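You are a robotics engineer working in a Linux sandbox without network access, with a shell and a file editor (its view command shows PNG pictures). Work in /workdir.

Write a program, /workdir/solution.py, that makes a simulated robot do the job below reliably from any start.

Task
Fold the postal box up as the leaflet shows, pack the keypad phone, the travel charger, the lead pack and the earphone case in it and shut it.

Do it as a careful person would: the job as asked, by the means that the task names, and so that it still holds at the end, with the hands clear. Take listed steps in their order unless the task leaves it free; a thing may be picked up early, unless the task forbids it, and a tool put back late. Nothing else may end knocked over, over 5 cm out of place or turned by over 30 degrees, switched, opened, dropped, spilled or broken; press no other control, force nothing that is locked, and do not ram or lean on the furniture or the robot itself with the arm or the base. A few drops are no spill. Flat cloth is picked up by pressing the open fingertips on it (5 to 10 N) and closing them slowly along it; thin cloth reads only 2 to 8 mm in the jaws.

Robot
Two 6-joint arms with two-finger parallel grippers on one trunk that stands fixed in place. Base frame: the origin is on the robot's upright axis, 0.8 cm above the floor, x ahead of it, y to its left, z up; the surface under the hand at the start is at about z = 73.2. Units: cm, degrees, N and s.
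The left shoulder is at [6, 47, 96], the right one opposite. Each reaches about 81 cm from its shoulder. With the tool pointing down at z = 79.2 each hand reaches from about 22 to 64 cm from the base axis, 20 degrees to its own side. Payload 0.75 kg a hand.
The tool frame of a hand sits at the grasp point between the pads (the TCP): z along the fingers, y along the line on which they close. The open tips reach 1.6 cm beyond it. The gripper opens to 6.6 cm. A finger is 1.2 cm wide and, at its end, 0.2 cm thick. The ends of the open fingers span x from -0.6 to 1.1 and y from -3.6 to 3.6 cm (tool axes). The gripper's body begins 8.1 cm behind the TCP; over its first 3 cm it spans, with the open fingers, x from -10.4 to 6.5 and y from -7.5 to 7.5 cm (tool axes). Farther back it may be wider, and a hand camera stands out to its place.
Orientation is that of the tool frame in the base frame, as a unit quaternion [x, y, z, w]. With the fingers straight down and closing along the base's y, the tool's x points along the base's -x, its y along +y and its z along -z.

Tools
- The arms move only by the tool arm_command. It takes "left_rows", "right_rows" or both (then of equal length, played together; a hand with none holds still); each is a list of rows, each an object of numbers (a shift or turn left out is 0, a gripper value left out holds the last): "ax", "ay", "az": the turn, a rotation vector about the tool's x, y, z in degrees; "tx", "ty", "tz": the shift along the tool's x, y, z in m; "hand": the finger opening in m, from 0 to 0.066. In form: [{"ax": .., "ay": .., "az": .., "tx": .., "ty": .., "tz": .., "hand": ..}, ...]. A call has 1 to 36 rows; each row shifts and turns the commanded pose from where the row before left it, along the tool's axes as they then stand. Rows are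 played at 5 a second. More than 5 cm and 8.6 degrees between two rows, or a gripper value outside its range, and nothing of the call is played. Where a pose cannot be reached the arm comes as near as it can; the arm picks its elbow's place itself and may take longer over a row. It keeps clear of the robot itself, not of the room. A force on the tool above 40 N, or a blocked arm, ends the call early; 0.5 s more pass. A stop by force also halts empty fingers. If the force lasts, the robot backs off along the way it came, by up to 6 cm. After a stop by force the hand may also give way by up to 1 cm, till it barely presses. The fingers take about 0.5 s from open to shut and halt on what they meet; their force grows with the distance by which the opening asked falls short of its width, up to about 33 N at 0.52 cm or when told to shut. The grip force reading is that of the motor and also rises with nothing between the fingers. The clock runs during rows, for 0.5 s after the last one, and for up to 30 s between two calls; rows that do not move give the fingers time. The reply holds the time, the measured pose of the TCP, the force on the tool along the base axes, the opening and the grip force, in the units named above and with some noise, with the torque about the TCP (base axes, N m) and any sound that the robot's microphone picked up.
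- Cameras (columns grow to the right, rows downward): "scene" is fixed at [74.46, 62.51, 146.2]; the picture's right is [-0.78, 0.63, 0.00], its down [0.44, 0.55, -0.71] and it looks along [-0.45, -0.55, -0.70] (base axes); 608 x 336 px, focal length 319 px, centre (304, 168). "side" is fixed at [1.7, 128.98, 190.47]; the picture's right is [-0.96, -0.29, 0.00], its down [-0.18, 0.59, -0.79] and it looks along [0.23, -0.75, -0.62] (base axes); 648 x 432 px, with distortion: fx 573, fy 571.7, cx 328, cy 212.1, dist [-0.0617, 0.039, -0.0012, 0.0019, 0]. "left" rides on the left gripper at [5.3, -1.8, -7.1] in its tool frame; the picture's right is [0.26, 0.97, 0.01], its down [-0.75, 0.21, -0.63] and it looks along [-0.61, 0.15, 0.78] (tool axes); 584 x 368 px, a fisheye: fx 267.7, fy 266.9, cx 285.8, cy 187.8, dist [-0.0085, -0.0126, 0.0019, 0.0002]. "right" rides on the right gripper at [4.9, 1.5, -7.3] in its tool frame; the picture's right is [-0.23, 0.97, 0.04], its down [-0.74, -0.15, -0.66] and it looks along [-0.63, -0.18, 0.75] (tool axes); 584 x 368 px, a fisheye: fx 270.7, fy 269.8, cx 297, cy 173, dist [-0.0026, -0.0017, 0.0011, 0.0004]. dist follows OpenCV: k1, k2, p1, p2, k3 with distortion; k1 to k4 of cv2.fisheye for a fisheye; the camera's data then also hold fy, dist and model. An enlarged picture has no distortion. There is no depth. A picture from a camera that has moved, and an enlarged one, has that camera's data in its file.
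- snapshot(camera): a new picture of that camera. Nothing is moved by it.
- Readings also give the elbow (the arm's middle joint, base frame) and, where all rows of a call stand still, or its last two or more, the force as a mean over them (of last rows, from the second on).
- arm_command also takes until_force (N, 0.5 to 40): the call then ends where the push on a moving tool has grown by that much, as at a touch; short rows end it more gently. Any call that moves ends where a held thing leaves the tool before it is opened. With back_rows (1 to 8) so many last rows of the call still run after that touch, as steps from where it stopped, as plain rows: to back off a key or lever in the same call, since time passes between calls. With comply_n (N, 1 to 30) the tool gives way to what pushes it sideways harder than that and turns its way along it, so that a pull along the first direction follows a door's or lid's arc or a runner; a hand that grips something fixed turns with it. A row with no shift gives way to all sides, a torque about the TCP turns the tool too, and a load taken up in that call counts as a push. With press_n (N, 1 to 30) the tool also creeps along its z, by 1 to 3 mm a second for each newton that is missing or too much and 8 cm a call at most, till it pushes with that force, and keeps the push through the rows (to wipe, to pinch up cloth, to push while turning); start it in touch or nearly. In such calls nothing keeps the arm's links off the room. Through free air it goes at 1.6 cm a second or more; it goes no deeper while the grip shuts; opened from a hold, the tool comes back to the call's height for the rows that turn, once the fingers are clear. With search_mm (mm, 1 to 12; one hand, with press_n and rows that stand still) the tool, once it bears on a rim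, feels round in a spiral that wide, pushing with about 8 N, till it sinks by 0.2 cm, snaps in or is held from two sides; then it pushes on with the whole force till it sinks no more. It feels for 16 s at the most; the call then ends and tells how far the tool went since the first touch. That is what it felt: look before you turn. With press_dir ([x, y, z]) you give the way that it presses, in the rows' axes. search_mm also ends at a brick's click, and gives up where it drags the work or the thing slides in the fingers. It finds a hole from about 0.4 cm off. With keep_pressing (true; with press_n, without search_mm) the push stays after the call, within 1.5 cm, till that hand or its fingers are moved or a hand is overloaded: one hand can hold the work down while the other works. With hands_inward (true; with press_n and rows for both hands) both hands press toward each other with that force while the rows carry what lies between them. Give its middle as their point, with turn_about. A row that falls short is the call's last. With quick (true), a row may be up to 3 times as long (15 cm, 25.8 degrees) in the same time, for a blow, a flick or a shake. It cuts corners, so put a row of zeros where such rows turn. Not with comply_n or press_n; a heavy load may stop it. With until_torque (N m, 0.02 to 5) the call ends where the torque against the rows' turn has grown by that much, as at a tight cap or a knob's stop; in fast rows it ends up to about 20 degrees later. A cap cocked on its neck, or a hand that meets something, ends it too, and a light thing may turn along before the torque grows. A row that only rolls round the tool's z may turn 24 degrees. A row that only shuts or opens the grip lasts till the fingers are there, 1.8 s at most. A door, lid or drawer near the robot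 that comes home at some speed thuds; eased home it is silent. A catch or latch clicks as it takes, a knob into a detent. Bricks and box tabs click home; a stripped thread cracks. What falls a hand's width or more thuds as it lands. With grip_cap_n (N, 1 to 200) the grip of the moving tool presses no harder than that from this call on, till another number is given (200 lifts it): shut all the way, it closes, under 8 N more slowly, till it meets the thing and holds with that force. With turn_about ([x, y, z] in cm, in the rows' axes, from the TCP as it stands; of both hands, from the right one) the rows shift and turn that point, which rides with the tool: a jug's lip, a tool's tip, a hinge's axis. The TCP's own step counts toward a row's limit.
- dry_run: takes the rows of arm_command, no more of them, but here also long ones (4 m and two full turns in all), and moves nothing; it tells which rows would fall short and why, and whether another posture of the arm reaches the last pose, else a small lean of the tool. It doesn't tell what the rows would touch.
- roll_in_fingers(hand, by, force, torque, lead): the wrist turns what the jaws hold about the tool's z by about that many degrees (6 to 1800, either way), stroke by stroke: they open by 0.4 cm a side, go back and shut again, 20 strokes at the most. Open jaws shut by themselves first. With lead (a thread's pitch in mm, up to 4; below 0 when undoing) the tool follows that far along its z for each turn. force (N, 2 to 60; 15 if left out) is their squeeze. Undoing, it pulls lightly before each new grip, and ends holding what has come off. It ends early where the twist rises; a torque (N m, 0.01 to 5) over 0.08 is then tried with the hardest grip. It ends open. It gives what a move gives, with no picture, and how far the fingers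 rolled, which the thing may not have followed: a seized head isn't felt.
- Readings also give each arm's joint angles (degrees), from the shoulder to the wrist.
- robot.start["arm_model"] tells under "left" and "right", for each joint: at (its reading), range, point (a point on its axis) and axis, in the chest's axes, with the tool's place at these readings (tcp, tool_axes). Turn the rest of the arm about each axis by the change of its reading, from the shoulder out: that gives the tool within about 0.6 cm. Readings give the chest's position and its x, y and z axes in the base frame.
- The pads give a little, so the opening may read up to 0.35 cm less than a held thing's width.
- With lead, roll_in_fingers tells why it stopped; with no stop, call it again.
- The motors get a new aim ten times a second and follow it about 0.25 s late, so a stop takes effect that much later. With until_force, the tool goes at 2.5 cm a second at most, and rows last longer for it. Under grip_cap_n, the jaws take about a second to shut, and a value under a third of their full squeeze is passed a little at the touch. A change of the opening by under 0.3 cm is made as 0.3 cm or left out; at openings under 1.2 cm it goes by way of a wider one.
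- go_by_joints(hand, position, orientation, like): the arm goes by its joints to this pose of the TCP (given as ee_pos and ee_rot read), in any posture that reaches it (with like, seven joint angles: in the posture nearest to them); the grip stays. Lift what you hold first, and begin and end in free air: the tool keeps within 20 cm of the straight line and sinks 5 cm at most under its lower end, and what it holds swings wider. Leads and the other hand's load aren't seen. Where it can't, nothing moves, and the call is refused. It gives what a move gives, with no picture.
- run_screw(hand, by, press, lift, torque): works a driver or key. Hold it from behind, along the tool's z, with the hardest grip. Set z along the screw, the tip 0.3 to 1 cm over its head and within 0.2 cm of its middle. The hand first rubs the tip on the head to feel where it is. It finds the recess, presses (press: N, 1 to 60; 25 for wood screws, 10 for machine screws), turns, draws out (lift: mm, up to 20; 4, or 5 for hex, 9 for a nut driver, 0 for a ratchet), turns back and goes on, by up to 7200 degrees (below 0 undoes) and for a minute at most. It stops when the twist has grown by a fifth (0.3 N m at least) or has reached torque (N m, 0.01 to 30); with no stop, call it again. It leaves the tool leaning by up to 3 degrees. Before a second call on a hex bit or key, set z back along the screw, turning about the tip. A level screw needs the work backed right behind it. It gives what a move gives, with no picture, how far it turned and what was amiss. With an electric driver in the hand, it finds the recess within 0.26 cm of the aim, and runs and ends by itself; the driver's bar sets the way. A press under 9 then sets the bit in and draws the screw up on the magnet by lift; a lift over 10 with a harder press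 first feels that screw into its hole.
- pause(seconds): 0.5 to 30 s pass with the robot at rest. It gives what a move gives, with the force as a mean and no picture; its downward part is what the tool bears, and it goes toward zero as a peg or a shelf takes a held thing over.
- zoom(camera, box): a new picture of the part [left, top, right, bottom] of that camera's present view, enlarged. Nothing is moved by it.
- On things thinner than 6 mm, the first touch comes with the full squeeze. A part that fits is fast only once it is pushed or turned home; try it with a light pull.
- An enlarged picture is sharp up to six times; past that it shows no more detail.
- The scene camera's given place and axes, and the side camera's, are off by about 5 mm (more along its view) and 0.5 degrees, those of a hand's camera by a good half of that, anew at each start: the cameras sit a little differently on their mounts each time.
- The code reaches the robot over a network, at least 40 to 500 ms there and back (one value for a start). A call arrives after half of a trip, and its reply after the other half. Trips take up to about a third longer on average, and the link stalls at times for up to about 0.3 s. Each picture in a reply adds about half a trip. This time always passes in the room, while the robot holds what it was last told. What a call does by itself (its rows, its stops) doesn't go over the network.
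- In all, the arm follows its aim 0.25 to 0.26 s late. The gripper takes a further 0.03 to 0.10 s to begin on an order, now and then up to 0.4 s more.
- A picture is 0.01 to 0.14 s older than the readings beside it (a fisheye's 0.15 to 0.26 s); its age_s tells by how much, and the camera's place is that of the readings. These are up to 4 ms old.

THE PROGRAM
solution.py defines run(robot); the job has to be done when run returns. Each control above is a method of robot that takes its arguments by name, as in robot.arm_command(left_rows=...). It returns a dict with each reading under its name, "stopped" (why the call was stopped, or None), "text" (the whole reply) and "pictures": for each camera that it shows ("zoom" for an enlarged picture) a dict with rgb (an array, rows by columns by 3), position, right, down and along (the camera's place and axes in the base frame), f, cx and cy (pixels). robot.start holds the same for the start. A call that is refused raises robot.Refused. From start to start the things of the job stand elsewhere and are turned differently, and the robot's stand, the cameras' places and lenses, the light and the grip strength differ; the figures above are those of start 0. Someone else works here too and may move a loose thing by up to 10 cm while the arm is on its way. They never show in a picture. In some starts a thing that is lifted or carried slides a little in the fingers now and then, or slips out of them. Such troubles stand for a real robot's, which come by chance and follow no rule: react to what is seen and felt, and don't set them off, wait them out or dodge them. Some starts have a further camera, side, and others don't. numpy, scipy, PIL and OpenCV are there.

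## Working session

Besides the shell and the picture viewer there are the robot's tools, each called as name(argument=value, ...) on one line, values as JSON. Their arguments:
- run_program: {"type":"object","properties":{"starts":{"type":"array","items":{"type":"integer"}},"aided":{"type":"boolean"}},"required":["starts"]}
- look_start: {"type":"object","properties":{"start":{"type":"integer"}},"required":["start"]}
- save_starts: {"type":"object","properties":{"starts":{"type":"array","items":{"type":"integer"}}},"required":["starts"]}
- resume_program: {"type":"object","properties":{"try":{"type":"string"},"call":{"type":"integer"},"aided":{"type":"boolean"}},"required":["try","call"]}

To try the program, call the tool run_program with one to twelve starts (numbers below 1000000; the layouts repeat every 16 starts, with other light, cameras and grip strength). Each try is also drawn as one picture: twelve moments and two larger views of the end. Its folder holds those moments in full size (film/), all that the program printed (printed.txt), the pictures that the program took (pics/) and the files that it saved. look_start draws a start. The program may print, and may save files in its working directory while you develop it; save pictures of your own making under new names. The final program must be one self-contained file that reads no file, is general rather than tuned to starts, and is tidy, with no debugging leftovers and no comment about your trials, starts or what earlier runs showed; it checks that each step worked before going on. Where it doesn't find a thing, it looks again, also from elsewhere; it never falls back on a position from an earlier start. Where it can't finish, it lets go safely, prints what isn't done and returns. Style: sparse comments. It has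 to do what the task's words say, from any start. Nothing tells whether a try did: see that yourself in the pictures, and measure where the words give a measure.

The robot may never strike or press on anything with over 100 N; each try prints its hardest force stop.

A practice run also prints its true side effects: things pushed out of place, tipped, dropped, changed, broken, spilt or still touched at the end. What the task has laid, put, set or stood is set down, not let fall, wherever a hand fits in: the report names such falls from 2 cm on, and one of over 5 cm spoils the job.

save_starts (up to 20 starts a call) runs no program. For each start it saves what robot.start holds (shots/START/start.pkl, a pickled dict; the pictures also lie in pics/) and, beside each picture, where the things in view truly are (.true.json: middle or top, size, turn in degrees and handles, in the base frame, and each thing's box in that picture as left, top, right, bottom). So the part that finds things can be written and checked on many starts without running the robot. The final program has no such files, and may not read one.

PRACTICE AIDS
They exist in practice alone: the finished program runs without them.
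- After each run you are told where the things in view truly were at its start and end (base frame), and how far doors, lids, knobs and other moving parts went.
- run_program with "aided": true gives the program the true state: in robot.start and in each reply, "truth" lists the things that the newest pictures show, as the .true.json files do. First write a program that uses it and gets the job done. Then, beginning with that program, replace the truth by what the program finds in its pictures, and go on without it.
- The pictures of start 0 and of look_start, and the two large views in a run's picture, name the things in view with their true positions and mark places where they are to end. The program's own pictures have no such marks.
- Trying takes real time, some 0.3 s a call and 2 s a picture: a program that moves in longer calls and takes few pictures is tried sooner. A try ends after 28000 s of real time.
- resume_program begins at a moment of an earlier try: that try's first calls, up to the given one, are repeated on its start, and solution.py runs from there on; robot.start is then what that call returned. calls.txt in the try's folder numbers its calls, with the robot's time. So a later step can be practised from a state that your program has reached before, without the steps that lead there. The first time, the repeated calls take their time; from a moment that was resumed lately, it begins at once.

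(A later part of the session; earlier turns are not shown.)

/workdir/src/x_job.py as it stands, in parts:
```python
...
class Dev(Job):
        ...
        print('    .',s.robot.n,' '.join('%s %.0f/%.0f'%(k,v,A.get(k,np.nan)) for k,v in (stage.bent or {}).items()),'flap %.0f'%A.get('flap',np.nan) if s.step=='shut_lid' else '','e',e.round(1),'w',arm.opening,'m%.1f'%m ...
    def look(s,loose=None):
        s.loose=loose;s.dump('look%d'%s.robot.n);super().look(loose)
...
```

```bash
cd /workdir && cat src/i_fold.py src/j_job.py
```

```text
class Folder(Handler):
    """Carries out the moves on the box."""

    def press(self, arm, T, force):
        self.hover(arm, T, 0)
        self.descend(arm, T)
        self.move(arm, arm.goal, wrench(-force * Z, TIP_Z * arm.goal[:3, 2]))

    def play(self, arm, stages, jaws=True, more=0, rest=0, step=0.7, angle=5.0):
        """Plays stages while the other hand takes up what the table's friction cannot; returns how far it trails."""
        place, holder = self.box.place, self.other(arm)
        poses = place @ [stage.pose for stage in stages]
        points = [apply(T, TIP_Z * Z) if stage.point is None else apply(place, stage.point) for stage, T in zip(stages, poses)]
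        forces = np.array([stage.push + more * stage.way for stage in stages]) @ place[:3, :3].T
        tracks = {arm: self.track(arm, poses, wrench(forces, points - poses[:, :3, 3]),
                                  [stage.opening for stage in stages] if jaws else None, step, angle)}
        if holder.engaged:
            level = np.array([push[:3] * (1, 1, 0) for _, push, _ in tracks[arm]])
            forces = holder.push[2] * Z - level * (1 - 2.5 / np.maximum(norm(level), 2.5))[:, None]
            tracks[holder] = [(holder.aim, push, None) for push in wrench(forces, TIP_Z * holder.goal[:3, 2])]
        self.send(tracks, rest)
        self.note(arm, stages[-1], more)
        return (points[-1] - apply(arm.pose @ inv(arm.goal), points[-1])) @ place[:3, :3]

    def drive(self, arm, stages, piece, stuck=4.0):
        """Plays stages piece by piece; what the hand trails by is made up partly by force and partly by way."""
        force = lead = 0
        for i in list(range(0, len(stages), piece)) + [-1, -1]:
            part = stages[i:][:piece]
            soft = arm.give(arm.aim, wrench(self.box.place[:3, :3] @ part[-1].way))[1]
            miss = self.play(arm, part, more=np.clip(force + lead / soft, -5, 14))
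            lag = miss @ part[-1].way
            if part[-1] is stages[-1] and lag < 0.15 or norm(miss) > 2.5 and lag < 0 or lag > stuck:
                break
            share = 1 / (1 + 25 * soft ** 2)
            force, lead = force + 0.7 * lag * (1 - share) / soft, lead + 0.7 * lag * share
        return miss

    def prepare(self, move):
        """Finds a stance; where there is none, makes room and moves the box first."""
        p = self.stance(move)
        for _ in range(3):
            if p.fault < 0.5:
                break
            target, better = self.place_for(move)
            if better.fault > p.fault - 0.3:
                break
            tips = [apply(target @ stage.pose, np.vstack(fingers(stage.opening))[::8]) for stage in move.stages(better)]
            self.clear(np.vstack(tips + [apply(blend(self.box.place, target, t), self.box.points()) for t in (0.3, 0.65, 1)]))
            self.carry(target)
            if move.item:
                move.item = self.locate(move.item.name)
            p = self.stance(move)
        if p.fault > 4:
            raise Failed('the hands find no room')
        return p

    def clear(self, taken):
        sights = self.overview()
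        for name in ITEMS:
            if name not in self.packed:
                self.find_item(name, sights)
                if distance([self.items[name].solid], taken).min() < 1.2:
                    self.set_aside(name, np.vstack([taken, apply(self.box.place, self.box.points())]))

    def carry(self, target):
        for share in (1, 0.5, 0.25):
            goal, angles = blend(self.box.place, target, share), self.box.angles
            if max(np.divide(gap(self.box.place, goal), (0.6, 2))) < 1:
                return
            moves = [Carry(self.box, name, goal) for name in ('side+', 'side-', 'front') if angles[name] > 70]
            moves += [Drag(self.box, goal)] * (angles['back'] < 5)
            move, p = min(((move, self.stance(move)) for move in moves), key=lambda pair: pair[1].score + 0.3 * bool(pair[0].hold))
            if p.fault < 1 / share:
                break
        before = self.box.place
        (self.drag if move.hold else self.pull)(move, p)
        self.box.place = goal
        for arm in self.arms:
            self.withdraw(arm)
        self.look()
        for name in self.packed:
            self.items[name].place = self.box.place @ inv(before) @ self.items[name].place

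    def pull(self, move, p):
        self.hover(p.arm, move.grip(p), 4.0)
        self.confirm()
        self.descend(p.arm, move.grip(p), 3.5)
        self.jaws(p.arm, 0)
        self.play(p.arm, move.stages(p, 8), False, step=1.2, angle=3)
        self.settle(p.arm, 0.3)
        self.jaws(p.arm, 4.0)

    def drag(self, move, p):
        spots, tracks = {p.arm: move.grip(p), self.other(p.arm): move.hold.pose(p)}, {}
        far, wide = gap(np.eye(4), move.lift)
        lifts = np.array([stage.lift for stage in move.stages(p, int(far + wide / 2) + 3)])
        for arm, T in spots.items():
            self.press(arm, T, move.hold.force)
            poses = self.box.place @ lifts @ T
            ways = np.gradient(poses[:, :3, 3], axis=0)
            pushes = wrench(move.hold.force * (0.25 * ways / (norm(ways)[:, None] + 0.05) - Z))
            tracks[arm] = [(q, push, None) for q, push in zip(arm.joints(poses), pushes)]
        self.confirm()
        self.send(tracks)

    def confirm(self):
        before = self.box.place
        self.look()
        if gap(before, self.box.place)[0] > 2:
            raise Failed('the box has moved')

    def lift(self, move, p):
        """Takes a flat panel up by friction, far enough for its edge to stay off the table."""
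        arm = p.arm
        for thrust in move.thrust * np.array([1, 1.2, 1.4, 1.2, 1.6]):
            if not move.flat():
                return
            self.descend(arm, move.beside(p).pose)
            flat = move.stage(p, {}, move.first_lean, 0, -6)
            self.play(arm, [flat._replace(pose=shift(z=-0.4) @ move.beside(p).pose), move.stage(p, {}, move.first_lean, thrust, -6),
                            move.stage(p, {}, p.lean, thrust, -1)], step=0.3, angle=3)
            stages = [move.lifted(p, t * move.top, thrust * min(2.5 - 2 * t, 1)) for t in np.linspace(0, 1, 16)]
            self.drive(arm, stages, 6, 0.06 * move.top)
            self.play(arm, [move.lifted(p, 0.7 * move.top, 0.3 * thrust), move.beside(p)], step=0.4)
            self.look([group._replace(low=0, high=min(group.high, self.box.angles[group.names[0]] + 42)) for group in move.loose])
        raise Failed(f'the {move.name} does not come up')

    def swing(self, move, p):
        if move.beside(p).opening != p.arm.asked:
            self.withdraw(p.arm)
            self.hover(p.arm, *move.beside(p)[:2])
        self.descend(p.arm, move.beside(p).pose)
        self.drive(p.arm, move.stroke(p), 4)
        sets = {name: max(set_after(angle), self.box.angles[name]) for name, angle in move.bent(move.to).items()}
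        self.box.angles.update(sets)
        back = [move.swung(p, angle) for angle in np.linspace(move.to, move.edge()[1] - 15, 9)[1:]]
        self.play(p.arm, back, step=1.5)
        self.withdraw(p.arm)

    def begin(self, move):
        p = self.prepare(move)
        self.press(self.other(p.arm), move.hold.pose(p), move.hold.force)
        self.hover(p.arm, *move.stages(p)[0][:2])
        self.confirm()
        return p

    def sweep(self, move):
        p = self.begin(move)
        self.lift(move, p)
        self.swing(move, p)

    def roll(self, move):
        p = self.begin(move)
        self.lift(move, p)
        self.descend(p.arm, move.beside(p).pose)
        self.drive(p.arm, move.stroke(p), 5)
        self.drive(p.arm, [move.rolled(p, t) for t in np.linspace(0, 4, 12)], 3)
        self.heard = ''
        for _ in range(4):
            self.play(p.arm, [move.rolled(p, t) for t in np.linspace(4, 5, 6)])
            self.jaws(p.arm, 0, rest=4)
            self.send({p.arm: [(p.arm.aim, FREE, p.arm.opening + wider) for wider in np.repeat((0.35, 0.7, 1.05), 3)]})
            if self.heard:
                break
        self.box.angles.update(front=89, rim=84, inner=95)
        self.withdraw(p.arm, 3.8)

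    def tuck(self, move):
        p = self.begin(move)
        stages = move.stroke(p)
        self.descend(p.arm, stages[0].pose)
        self.drive(p.arm, stages[1:], 5)
        self.play(p.arm, [move.stage(p, angle)._replace(push=np.zeros(3)) for angle in (140, 110, 80)], step=1.5)
        self.withdraw(p.arm)

    def put(self, move):
        p = self.prepare(move)
        self.transfer(p, move.item, self.box.place @ move.slot @ turn(Z, p.flip))

    def together(self, p, rear, front):
        """The rear hand takes up what the front one pushes with."""
        place, tracks = self.box.place, {}
        for arm, stage, push in ((p.arm, rear, rear.push - front.push * Y), (self.other(p.arm), front, front.push)):
            load = wrench(place[:3, :3] @ push, place[:3, :3] @ (stage.point - stage.pose[:3, 3]))
            tracks[arm] = self.track(arm, place @ stage.pose, load, stage.opening, step=0.4)
        self.send(tracks)
        self.note(p.arm, rear)

    def shut(self, move):
        p = self.prepare(move)
        rear, front = p.arm, self.other(p.arm)
        self.hover(front, Guide.pose(p), 0)
        self.descend(front, Guide.pose(p))
        self.hover(rear, *move.beside(p)[:2])
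        self.confirm()
        self.descend(rear, move.beside(p).pose)
        self.drive(rear, [move.swung(p, angle) for angle in np.linspace(move.edge()[1], move.ENTRY, 24)], 4)
        self.look([Loose(['back'], 83, 97), Loose(['lid'], 49, 77)])
        lid, flap = self.box.angles['lid'], self.box.angles['flap']
        self.move(front, self.box.place @ [Guide.pose(p, -12, 5), Guide.pose(p, -12, 10), move.on_flap(p, lid, flap, 1).pose])
        self.settle(front)
        for angle in np.linspace(flap, 115, 4):
            self.together(p, move.swung(p, move.ENTRY), move.on_flap(p, lid, angle))
        for lid, flap in ((70, 114), (75, 112), (79, 106), (82, 100)):
            self.together(p, move.swung(p, 88 + lid), move.on_flap(p, lid, flap))
        for angle, force in ((172, 1.5), (175, 2), (178, 3), (181, 3), (183, 4), (178, 0), (170, 0), (158, 0)):
            self.together(p, move.pressed(p, angle, force), move.on_rim(p))
        self.box.angles.update(back=89, lid=92, flap=88)
        for arm in (rear, front):
            self.move(arm, shift(z=[0, 6]) @ arm.goal, FREE, step=0.7)


ON_BASE, ON_LID = Press((-7, 0, 7), (-6, 0, 6)), Press((-7, 0, 7), (16, 21.7, 27))
WALLS, WINGS = ['side+', 'side-'], ['wing+', 'wing-']
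EARS = [end + ' ear' + tag for end in ('front', 'back') for tag in '+-']


class Job(Folder):
    """The leaflet's steps, each repeated till the pictures show it done."""

    def attempt(self, work, move):
        try:
            work(move)
        except Failed as trouble:
            print('trying again:', trouble)
        for arm in sorted(self.arms, key=lambda arm: -arm.push[2]):
            self.withdraw(arm)
        self.look(move.loose)

    def fold(self, names, least, work, plan):
        """Works on creases, the handiest first; plan makes the move from a crease's name and its tries so far."""
        tries = dict.fromkeys(names, 0)
        while True:
            due = [name for name in names if self.box.angles[name] < least - 1.5 * tries[name]]
            if not due:
                return
            name = min(due, key=lambda name: self.stance(plan(name, 0)).score) if due[1:] else due[0]
            if tries[name] == 5:
                raise Failed(f'the {name} does not stay folded')
            self.attempt(work, plan(name, tries[name]))
            tries[name] += 1

    def raise_sides(self):
        self.fold(WALLS, 79, self.sweep, lambda name, tries: Sweep(self.box, name, ON_BASE, 171 + 2 * tries))

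    def turn_in_ears(self):
        self.fold(EARS, 78, self.tuck, lambda name, tries: Tuck(self.box, name, ON_BASE, 163 + 2 * tries))
        self.fold(WALLS, 87, self.sweep, lambda name, tries: Sweep(self.box, name, ON_BASE, 97 + 18 * tries))

    def roll_front_wall(self):
        self.fold(['rim'], 62, self.sweep, lambda name, tries: Hem(self.box, ON_BASE, 160 + 3 * tries))
        self.fold(['front'], 82, self.roll, lambda name, tries: Roll(self.box, ON_BASE))

    def fold_lid_edges(self):
        self.fold(WINGS, 89, self.sweep, lambda name, tries: Sweep(self.box, name, ON_LID, 172 + 2 * tries))
        self.fold(['flap'], 55, self.sweep, lambda name, tries: Sweep(self.box, name, Press((-7, 0, 7), (17.5, 20, 24)), 122 + 6 * tries))

    def raise_back_wall(self):
        self.fold(['back'], 20, self.sweep, lambda name, tries: Lid(self.box, Press((-7, 0, 7), (-5, 0, 4), 15), 120 + 5 * tries))

    @staticmethod
    def slot(item):
        """Two rows, with room for the fingers beside each thing."""
        long, wide = item.size[:2] / 2
        x, y, yaw = {'earphone case': (8.4 - wide, 3.7, 90), 'keypad phone': (long - 9.4, 6.8 - wide, 0),
                     'lead pack': (long - 9.2, wide - 5.2, 0), 'travel charger': (5.2, wide - 5.1, 0)}[item.name]
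        return shift(x, y, HALF) @ turn(Z, yaw)

    def check_packed(self, name):
        item = self.locate(name)
        corners = apply(inv(self.box.place) @ item.place, vec(*item.outline(-0.4).T, 0))
        self.packed.discard(name)
        if (outside_by(rectangle(-10, 10, -6.8, 7.6), corners) < 0).all():
            self.packed.add(name)
        return name in self.packed

    def pack(self):
        for name in ('earphone case', 'keypad phone', 'lead pack', 'travel charger') * 2:
            for _ in range(3):
                if not self.check_packed(name):
                    self.attempt(self.put, Put(self.items[name], self.slot(self.items[name])))
                else:
                    break
        if len(self.packed) < len(ITEMS):
            raise Failed('not in the box: ' + ', '.join(set(ITEMS) - self.packed))

    def shut_lid(self):
        self.fold(['lid'], 87, self.shut, lambda name, tries: Shut(self.box))
```

```bash
cd /workdir && sed -i 's/def look(s,loose=None)/def look(s,loose=())/' src/x_job.py && cat src/a_base.py src/b_kin.py src/c_box.py src/c_item.py src/d_arm.py
```

```text
import re
from collections import namedtuple
from contextlib import suppress
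from itertools import product
from types import SimpleNamespace

import cv2
import numpy as np
from scipy.spatial.transform import Rotation

X, Y, Z = np.eye(3)
SIDES = ('left', 'right')
DOWN = np.diag([-1.0, 1, -1])


def vec(*parts):
    return np.stack(np.broadcast_arrays(*parts), -1).astype(float)


def norm(v):
    return np.linalg.norm(v, axis=-1)


def unit(v):
    return v / norm(v)[..., None]


def rot(axis, deg):
    x, y, z = axis
    K = np.array([[0, -z, y], [z, 0, -x], [-y, x, 0]], float)
    a = np.radians(deg)[..., None, None]
    return np.eye(3) + np.sin(a) * K + (1 - np.cos(a)) * (K @ K)


def rotvec(R):
    return Rotation.from_matrix(R).as_rotvec()


def pose(R=np.eye(3), p=(0, 0, 0)):
    T = np.zeros(np.broadcast_shapes(np.shape(R)[:-2], np.shape(p)[:-1]) + (4, 4))
    T[..., :3, :3], T[..., :3, 3], T[..., 3, 3] = R, p, 1
    return T


def shift(x=0, y=0, z=0):
    return pose(p=vec(x, y, z))


def turn(axis, deg):
    return pose(rot(axis, deg))


def twist(v):
    return pose(Rotation.from_rotvec(np.array(v[..., 3:6])).as_matrix(), v[..., :3])


def inv(T):
    R = T[..., :3, :3].swapaxes(-1, -2)
    return pose(R, -(R @ T[..., :3, 3:])[..., 0])


def apply(T, pts):
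    pts = np.asarray(pts, float)
    return pts @ T[..., :3, :3].swapaxes(-1, -2) + (T[..., None, :3, 3] if pts.ndim > 1 else T[..., :3, 3])


def blend(A, B, t):
    part = cv2.Rodrigues(t * rotvec(A[:3, :3].T @ B[:3, :3]))[0]
    return pose(A[:3, :3] @ part, A[:3, 3] + t * (B[:3, 3] - A[:3, 3]))


def gap(A, B):
    return norm(B[:3, 3] - A[:3, 3]), np.degrees(norm(rotvec(A[:3, :3].T @ B[:3, :3])))


def heading(T):
    return np.degrees(np.arctan2(T[..., 1, 0], T[..., 0, 0]))


def wrap(deg, period=360):
    return (deg + period / 2) % period - period / 2


def sin(deg):
    return np.sin(np.radians(deg))


def cos(deg):
    return np.cos(np.radians(deg))


def short_of(value, least):
    return np.maximum(least - value, 0)


def block(xs, ys, zs):
    return np.array([(x, y, z) for x in xs for y in ys for z in zs], float)


def rectangle(x0, x1, y0, y1):
    return np.array([(x0, y0), (x1, y0), (x1, y1), (x0, y1)], float)


def prism(outline, low, high):
    """A convex solid as its bounding planes, from an anticlockwise outline."""
    along = np.roll(outline, -1, 0) - outline
    out = unit(vec(along[:, 1], -along[:, 0], 0))
    planes = [[*n, -n[:2] @ p] for n, p in zip(out, outline)] + [[0, 0, 1, -high], [0, 0, -1, low]]
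    return np.array(planes + planes[-1:] * (10 - len(planes)))


def distance(solids, pts):
    if not len(solids):
        return np.full(pts.shape[:-1], 99.0)
    planes = np.asarray(solids, np.float32).swapaxes(0, 1)
    flat = np.ones((4, pts[..., 0].size), np.float32)
    flat[:3] = pts.reshape(-1, 3).T
    return (planes.reshape(-1, 4) @ flat).reshape(10, len(solids), -1).max(0).min(0).reshape(pts.shape[:-1])


def blocked(solids, eye, rays, far):
    """Whether rays from a point run into a solid within their lengths."""
    planes = np.asarray(solids, np.float32).swapaxes(0, 1)
    rate = planes[..., :3] @ rays.T.astype(np.float32) + np.float32(1e-9)
    at = -(planes @ np.float32([*eye, 1]))[..., None] / rate
    return (np.where(rate < 0, at, 0).max(0) < np.where(rate > 0, at, far).min(0).clip(None, far)).any(0)


def clumps(pts, cell):
    """The hulls of the groups that points on a plane form."""
    if not len(pts):
        return []
    cells = tuple(np.int32((pts - pts.min(0)) / cell).T)
    grid = np.zeros(np.max(cells, 1) + 1, np.uint8)
    grid[cells] = 1
    count, labels = cv2.connectedComponents(cv2.dilate(grid, np.ones((2, 2), np.uint8)))
    return [cv2.convexHull(np.float32(pts[labels[cells] == label]))[:, 0] for label in range(1, count)]


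def enclosing(outline, z):
    """The smallest rectangle round an outline: its place, length and width."""
    middle, sides, angle = cv2.minAreaRect(outline)
    return shift(*middle, z) @ turn(Z, angle + 90 * (sides[1] > sides[0])), max(sides), min(sides)


class Failed(Exception):
    pass


class View:
    """A picture with its camera's lens and pose."""

    def __init__(self, pic):
        self.rgb = np.ascontiguousarray(pic['rgb'])
        self.h, self.w = self.rgb.shape[:2]
        axes = np.array([pic['right'], pic['down'], pic['along']], float).T
        self.T = pose(Rotation.from_matrix(axes).as_matrix(), pic['position'])
        self.f = np.array([pic['f'], pic.get('fy', pic['f'])], float)
        self.c = np.array([pic['cx'], pic['cy']], float) - 0.5
        self.model = pic.get('model')
        self.dist = np.array(pic.get('dist', np.zeros(5)), float)

    def pixels(self, pts, T=None):
        q = apply(inv(self.T if T is None else T), pts)
        k = self.dist
        if self.model == 'fisheye':
            r = np.hypot(q[..., 0], q[..., 1]) + 1e-9
            a = np.minimum(np.arctan2(r, q[..., 2]), 1.6)
            s = a * a
            m = q[..., :2] * (a * (1 + s * (k[0] + s * (k[1] + s * (k[2] + s * k[3])))) / r)[..., None]
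        else:
            m = q[..., :2] / np.maximum(q[..., 2:], 1e-3)
            x, y = np.clip(m[..., 0], -1.2, 1.2), np.clip(m[..., 1], -1.2, 1.2)
            s = x * x + y * y
            m = m * (1 + s * (k[0] + s * (k[1] + s * k[4])))[..., None] + np.stack(
                [2 * k[2] * x * y + k[3] * (s + 2 * x * x), k[2] * (s + 2 * y * y) + 2 * k[3] * x * y], -1)
        return m * self.f + self.c

    def rays(self, px, T=None):
        m = (np.asarray(px, float) - self.c) / self.f
        k = self.dist
        if self.model == 'fisheye':
            r = np.linalg.norm(m, axis=-1) + 1e-9
            a = r.copy()
            for _ in range(8):
                s = np.minimum(a * a, 2.5)
                a = r / (1 + s * (k[0] + s * (k[1] + s * (k[2] + s * k[3]))))
            d = np.concatenate([m * (np.sin(a) / r)[..., None], np.cos(a)[..., None]], -1)
        else:
            m = cv2.undistortPoints(m.reshape(-1, 1, 2), np.eye(3), k).reshape(m.shape)
            d = np.concatenate([m, np.ones_like(m[..., :1])], -1)
            d /= np.linalg.norm(d, axis=-1, keepdims=True)
        return d @ (self.T if T is None else T)[:3, :3].T

    def on_plane(self, px, z):
        d = self.rays(px)
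        return self.T[:3, 3] + d * ((z - self.T[2, 3]) / np.minimum(d[..., 2:], -1e-3))

    def inside(self, px, margin=2):
        return ((px >= margin) & (px <= np.array([self.w, self.h]) - 1 - margin)).all(-1)


def sample(image, px):
    grid = np.float32(px).reshape(len(px), -1, 2)
    return cv2.remap(image, grid, None, cv2.INTER_LINEAR).reshape(px.shape[:-1] + image.shape[2:])

class Kinematics:
    """Six joints with a spherical wrist, built from the robot's own model."""

    def __init__(self, start, side):
        m = start['arm_model'][side]
        used = [i for i, r in enumerate(m['range']) if r[1] > r[0]]
        chest = pose(np.array(start['chest axes'], float).T, start['chest position'])
        self.used = used
        self.limits = np.array(m['range'], float)[used]
        self.axis = np.array([unit(chest[:3, :3] @ m['axis'][i]) for i in used])
        self.point = apply(chest, np.array(m['point'])[used])
        self.tool = chest @ pose(Rotation.from_matrix(np.array(m['tool_axes']).T).as_matrix(), m['tcp'])
        self.tool, self.axis, self.point = self.chain(-np.array(m['at'])[used])
        self.shoulder = self.point[1]
        self.wrist = apply(inv(self.tool), self.point[4])

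    def chain(self, q):
        R, t = np.eye(3), np.zeros(np.shape(q)[:-1] + (3,))
        axes, points = [], []
        for i, (a, p) in enumerate(zip(self.axis, self.point)):
            points.append(R @ p + t)
            R = R @ rot(a, q[..., i])
            axes.append(R @ a)
            t = points[-1] - R @ p
        return pose(R, t) @ self.tool, np.stack(axes, -2), np.stack(points, -2)

    def forward(self, q):
        return self.chain(q)[0]

    def jacobian(self, q):
        T, axes, points = self.chain(q)
        return np.concatenate([np.cross(axes, T[..., None, :3, 3] - points), axes], -1)

    def inverse(self, T):
        """Joint angles for poses; beyond reach the elbow's angle turns negative."""
        d = apply(T, self.wrist) - self.shoulder
        upper, fore = self.point[2] - self.point[1], self.point[4] - self.point[2]
        a, b, c = norm(upper), norm(fore), norm(d)
        rise = np.arcsin(d[..., 2] / c)
        over = np.maximum(c - a - b, 0) / a
        up = rise + np.arccos(np.clip((a * a + c * c - b * b) / (2 * a * c), -1, 1)) - over
        down = rise - np.arccos(np.clip((b * b + c * c - a * a) / (2 * b * c), -1, 1)) + over
        q = np.zeros(np.shape(c) + (6,))
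        q[..., 0] = np.degrees(np.arctan2(d[..., 1], d[..., 0])) * np.sign(self.axis[0, 2])
        q[..., 1] = np.degrees(np.arctan2(upper[2], upper[0]) - up)
        q[..., 2] = np.degrees(np.arctan2(fore[2], fore[0]) - down) - q[..., 1]
        frame = self.tool[:3, :3].T @ np.array([np.cross(self.axis[4], self.axis[3]), self.axis[4], self.axis[3]]).T
        W = frame.T @ (inv(self.forward(q)) @ T)[..., :3, :3] @ frame
        sign = np.sign(self.axis[5] @ self.axis[3])
        q[..., 3:] = np.degrees(vec(np.arctan2(W[..., 1, 2], W[..., 0, 2]), np.arccos(np.clip(W[..., 2, 2], -1, 1)),
                                    sign * np.arctan2(W[..., 2, 1], -W[..., 2, 0])))
        return q

# The blank's die cut, flat: x across it, y from the front wall to the lid, z up from the card's middle.
HALF = 0.14
SIDE_X, WALL_Y, EAR_Y, RIM_Y, INNER_Y, WING_X, FLAP_Y = 11.14, 8.67, 8.32, 13.55, 14.25, 10.69, 29.86


def mirrored(points):
    return points + [(-x, y) for x, y in points[::-1]]


def die_cut():
    """Panels by name: parent, a point of the crease, the way the panel extends from it, outline."""
    cut = {
        'base': (None, (0, 0), Y, mirrored([(SIDE_X, -WALL_Y), (SIDE_X, WALL_Y)])),
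        'front': ('base', (0, -WALL_Y), -Y, mirrored([(11.3, -RIM_Y), (11.3, -WALL_Y)])),
        'rim': ('front', (0, -RIM_Y), -Y, mirrored([(10.9, -INNER_Y), (10.9, -RIM_Y)])),
        'inner': ('rim', (0, -INNER_Y), -Y, mirrored([(10.57, -18.77), (10.9, -INNER_Y)])),
        'back': ('base', (0, WALL_Y), Y, mirrored([(SIDE_X, WALL_Y), (SIDE_X, RIM_Y)])),
        'lid': ('back', (0, RIM_Y), Y, mirrored([(WING_X, RIM_Y), (WING_X, FLAP_Y)])),
        'flap': ('lid', (0, FLAP_Y), Y, mirrored([(10.28, FLAP_Y), (9.04, 34.06)])),
    }
    for s, tag in ((1, '+'), (-1, '-')):
        half = {
            'side': ('base', (s * SIDE_X, 0), s * X,
                     [(SIDE_X, -EAR_Y), (16.05, -EAR_Y), (16.05, EAR_Y), (SIDE_X, EAR_Y)]),
            'front ear': ('side' + tag, (0, -EAR_Y), -Y,
                          [(11.48, -14.16), (14.86, -14.16), (15.88, -12.14), (15.88, -EAR_Y), (11.48, -EAR_Y)]),
            'back ear': ('side' + tag, (0, EAR_Y), Y,
                         [(11.48, EAR_Y), (15.88, EAR_Y), (15.88, 12.14), (14.86, 14.14), (11.48, 14.14)]),
            'wing': ('lid', (s * WING_X, 0), s * X,
                     [(WING_X, 14.3), (11.5, 14.6), (12.4, 15.1), (13.2, 15.95), (14.1, 17.4), (14.82, 18.86),
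                      (14.82, 27.77), (WING_X, 29.33)]),
        }
        for name, (parent, crease, way, outline) in half.items():
            cut[name + tag] = (parent, crease, way, [(s * x, y) for x, y in outline][::s])
    return {name: (parent, np.array([*crease, 0.0]), way, np.array(outline))
            for name, (parent, crease, way, outline) in cut.items()}


PANELS = die_cut()


def panel_poses(angles):
    poses = {}
    for name, (parent, crease, way, _) in PANELS.items():
        R = rot((way[1], -way[0], 0), angles[name])
        poses[name] = poses.get(parent, np.eye(4)) @ pose(R, crease - R @ crease)
    return poses


def lineage(name):
    return {name} | lineage(PANELS[name][0]) if name else set()


def stacked(poses):
    return np.stack(np.broadcast_arrays(*poses.values()), -3)


def outside_by(outline, pts):
    """How far points lie outside a convex anticlockwise outline (below zero: inside)."""
    along = np.roll(outline, -1, 0) - outline
    out = np.c_[along[:, 1], -along[:, 0]] / np.linalg.norm(along, axis=1)[:, None]
    return (pts[..., :2] @ out.T - (out * outline).sum(1)).max(-1)


def edge_samples(step=0.6):
    """Points on the panels' edges: panel, place, direction, and whether the dark flutes show there."""
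    rows = []
    for index, (_, _, _, outline) in enumerate(PANELS.values()):
        for a, b in zip(outline, np.roll(outline, -1, 0)):
            way, count = unit(vec(*(b - a), 0)), int(round(norm(b - a) / step))
            for t in (np.arange(count) + 0.5) / count:
                p = vec(*(a + t * (b - a)), 0)
                cut = min(outside_by(panel[3], p + 0.05 * np.cross(way, Z)) for panel in PANELS.values()) > 0
                rows.append((index, p, way, cut and abs(way[1]) > 0.7))
    return SimpleNamespace(**dict(zip(('panel', 'point', 'way', 'fluted'), map(np.array, zip(*rows)))))


def face_samples():
    grid = block(np.arange(-15.5, 16), np.arange(-18.5, 34), [0])[::3]
    inside = np.array([outside_by(panel[3], grid) < 0 for panel in PANELS.values()])
    return SimpleNamespace(panel=inside.argmax(0)[inside.any(0)], point=grid[inside.any(0)])


def carried(frames, points):
    return (frames[..., :3, :3] @ points[..., None])[..., 0] + frames[..., :3, 3]


EDGES, FACES = edge_samples(), face_samples()
SLABS = {name: prism(panel[3], -HALF, HALF) for name, panel in PANELS.items()}
LENGTH = {name: float(((outline - crease[:2]) @ way[:2]).max()) for name, (_, crease, way, outline) in PANELS.items()}
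WIDTH = {name: float(np.ptp(outline @ np.cross(way, Z)[:2])) for name, (_, _, way, outline) in PANELS.items()}


class Box:
    """Where the box lies and how far each crease is folded."""

    def __init__(self, place):
        self.place = place
        self.angles = dict.fromkeys(PANELS, 0.0)

    def panels(self, bent=None):
        return panel_poses({**self.angles, **(bent or {})})

    def crease(self, name, bent=None):
        """A crease's frame: x along it from its middle, y where the flat panel points, z to its inside."""
        parent, point, way, outline = PANELS[name]
        along = np.cross(way, Z)
        span = (outline - point[:2]) @ along[:2]
        return self.panels(bent)[parent] @ pose(np.array([along, way, Z]).T, point + along * (span.max() + span.min()) / 2)

    def solids(self, bent=None, lift=np.eye(4)):
        poses = self.panels(bent)
        return [slab @ inv(lift @ poses[name]) for name, slab in SLABS.items()]

    def corners(self, bent=None):
        poses = self.panels(bent)
        return np.vstack([apply(poses[name], vec(*PANELS[name][3].T, 0)) for name in SLABS])

    def points(self):
        frames = stacked(self.panels())
        return np.vstack([carried(frames[EDGES.panel], EDGES.point)[::4], carried(frames[FACES.panel], FACES.point)[::4]])


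# Rough length, width and height, and the colour that marks each thing.
ITEMS = {
    'keypad phone': ((11.2, 4.85, 1.65), lambda r, g, b, pale: r > 1.12 * g + np.maximum(g - b, 0) + 6),
    'lead pack': ((9.5, 4.5, 2.0), lambda r, g, b, pale: g > 1.1 * np.maximum(r, b) + 5),
    'earphone case': ((5.65, 5.05, 2.05), lambda r, g, b, pale: (b > 1.65 * r + 6) & (b > 1.3 * g)),
    'travel charger': ((5.8, 3.65, 2.1), lambda r, g, b, pale: (pale > 0.5) & (g < 0.58 * (r + b))),
}


class Item:
    """A thing to be packed; its place is the middle of its underside, with x along it."""

    def __init__(self, name, place, size):
        self.name, self.place, self.size = name, place, np.array(size)

    def outline(self, margin=0.0):
        long, wide = self.size[:2] / 2 + margin
        return rectangle(-long, long, -wide, wide)

    @property
    def solid(self):
        return prism(self.outline(), -5, self.size[2]) @ inv(self.place)


TIP_Z, WIDE = 1.65, 6.6
FINGER_CUTS = np.array([(TIP_Z, -0.22, 0.78, 0.0, 0.17), (-3.0, -2.0, 1.85, 0.48, 2.25), (-4.8, -2.7, 2.8, 0.66, 2.7),
                        (-7.2, -2.0, 2.0, 0.75, 2.75)])


def finger_points():
    rows = []
    for z in (TIP_Z, 0.9, 0.1, -0.9, -1.9, -3.0, -4.0, -4.8, -6.0, -7.2):
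        x0, x1, y0, y1 = (np.interp(-z, -FINGER_CUTS[:, 0], column) for column in FINGER_CUTS.T[1:])
        rows.append(block((x0, x1), (y0, y1), [z]))
    return np.vstack(rows)


FINGER = finger_points()
HOUSINGS = [block((-1.85, 1.85), np.linspace(-7.5, 7.5, 7), (-7.2, -10)),
            block((-11, -8, -5, -2), (-2.7, 0, 2.7), (-9.5, -14)),
            block((3.5, 6.5), (-3.3, 0, 3.3), (-7, -9.5)),
            block((-3.5, 3.5), (-3.5, 3.5), (-11, -14, -17, -20, -23))]
HAND_BALLS = np.array([(0, y, -8.6, 2.3) for y in (-6, -3, 0, 3, 6)] + [(-8.3, 0, -11.8, 3.7), (-4, 0, -11.8, 3.5),
                      (4.7, 0, -8.3, 3.0), (0, 0, -12, 4.2), (0, 0, -16, 4.2)])
FINGER_BALLS = np.array([(0.3, 0.3, 0.9, 0.9), (0.1, 0.9, -1.3, 1.6), (0, 1.6, -4.5, 2.6)])


def fingers(opening):
    one = FINGER + (0, opening / 2, 0)
    return [one, one * (1, -1, 1)]


def wrench(force, lever=np.zeros(3)):
    return np.concatenate(np.broadcast_arrays(force, np.cross(lever, force)), -1)


class Arm:
    """One arm: maps between its readings and the true tool pose, and makes up for its soft joints."""

    FRICTION = np.array([0.25, 0.58, 0.3, 0.15, 0.08, 0.33])
    STIFFNESS = np.array([43, 265, 227, 10, 37, 10.4]) * 100
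    MOST_GIVE = 5.8
    SPREAD = np.repeat((0.4, 0.006, 0.7, 2.0, 0.35, 0.005), 3)
    EASY = np.array([(-40, 115), (-45, 62), (34, 150), (-120, 120), (16, 112), (-163, 163)], float)

    def __init__(self, start, side):
        self.side, self.sign = side, 1 if side == 'left' else -1
        self.kin = Kinematics(start, side)
        self.errors, self.gains = np.zeros(18), np.ones(3)
        self.read(start)
        self.camera = inv(self.reading) @ View(start['pictures'][side]).T
        self.asked = self.opening
        self.engaged, self.load = False, None
        self.restart()

    def read(self, reply):
        self.reading = pose(Rotation.from_quat(reply[self.side + '_ee_rot']).as_matrix(), reply[self.side + '_ee_pos'])
        self.q = self.kin.inverse(self.reading)
        self.opening = reply[self.side + '_grip_width']
        self.grip = reply[self.side + '_finger_force']
        self.force = np.array(reply.get(self.side + '_mean force', reply[self.side + '_force']))

    def restart(self):
        self.command, self.aim, self.adrift = self.reading, self.q, False
        self.push = self.way = self.strain = self.bias = np.zeros(6)

    def mount(self, errors=None):
        errors = self.errors if errors is None else errors
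        return pose(p=self.kin.shoulder) @ twist(errors) @ pose(p=-self.kin.shoulder)

    def true_pose(self, q, errors=None):
        errors = self.errors if errors is None else errors
        return self.mount(errors) @ self.kin.forward(q + errors[..., 6:12])

    def camera_pose(self, q, errors=None):
        errors = self.errors if errors is None else errors
        return self.true_pose(q, errors) @ self.camera @ twist(errors[..., 12:])

    def joints(self, T):
        return self.kin.inverse(inv(self.mount()) @ T) - self.errors[6:12]

    @property
    def pose(self):
        return self.true_pose(self.q)

    @property
    def goal(self):
        return self.true_pose(self.aim)

    def awkward(self, q):
        return 0.15 * (short_of(q, self.EASY[:, 0]) + short_of(self.EASY[:, 1], q)).sum(-1)

    def balls(self, q, opening):
        T, _, joints = self.kin.chain(q + self.errors[6:12])
        one = FINGER_BALLS + (0, opening / 2, 0, 0)
        hand = np.vstack([one, one * (1, -1, 1, 1), HAND_BALLS])
        t = np.linspace(0, 1, 7)[:, None]
        links = [joints[..., a:a + 1, :] * (1 - t) + joints[..., b:b + 1, :] * t for a, b in ((4, 2), (2, 1))]
        centres = np.concatenate([apply(T, hand[:, :3])] + links, -2)
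        return apply(self.mount(), centres), np.r_[hand[:, 3], [4.0] * 7, [5.5] * 7]

    def give(self, q, push):
        """How far the joints, and the tool with them, yield under a push."""
        J = self.kin.jacobian(q)
        strain = (J * push[..., None, :]).sum(-1) / self.STIFFNESS
        return np.degrees(strain), norm((J[..., :3] * strain[..., None]).sum(-2))

    def order(self, q, push, opening):
        """The pose to command so that the joints come to q against their friction and a push."""
        strain, far = self.give(q, push)
        strain = strain * self.MOST_GIVE / max(far, self.MOST_GIVE)
        self.way = np.clip(self.way + (q - self.aim) / 0.08 + (strain - self.strain) / 0.4, -1, 1)
        self.aim, self.push, self.strain = q, push, strain
        if opening is not None:
            self.asked = opening = min(max(float(opening), 0.0), WIDE)
        low, high = self.kin.limits.T
        return self.kin.forward(np.clip(q + strain + self.way * self.FRICTION + self.bias, low + 0.7, high - 0.7)), opening

    def divided(self, orders):
        here, pieces = self.command, []
        for there, opening in orders:
            far, wide = gap(here, there)
            count = int(max(far / 4.6, wide / 8.2)) + 1
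            pieces += [(blend(here, there, i / count), None) for i in range(1, count)] + [(there, opening)]
            here = there
        return pieces

    def rows(self, orders, count):
        rows = []
        for there, opening in orders[:count]:
            step, self.command = inv(self.command) @ there, there
            values = [*step[:3, 3] / 100, *np.degrees(rotvec(step[:3, :3]))] + ([] if opening is None else [round(opening / 100, 5)])
            rows.append(dict(zip(('tx', 'ty', 'tz', 'ax', 'ay', 'az', 'hand'), map(float, values))))
        return rows + [{'tx': 0.0}] * (count - len(rows))
```

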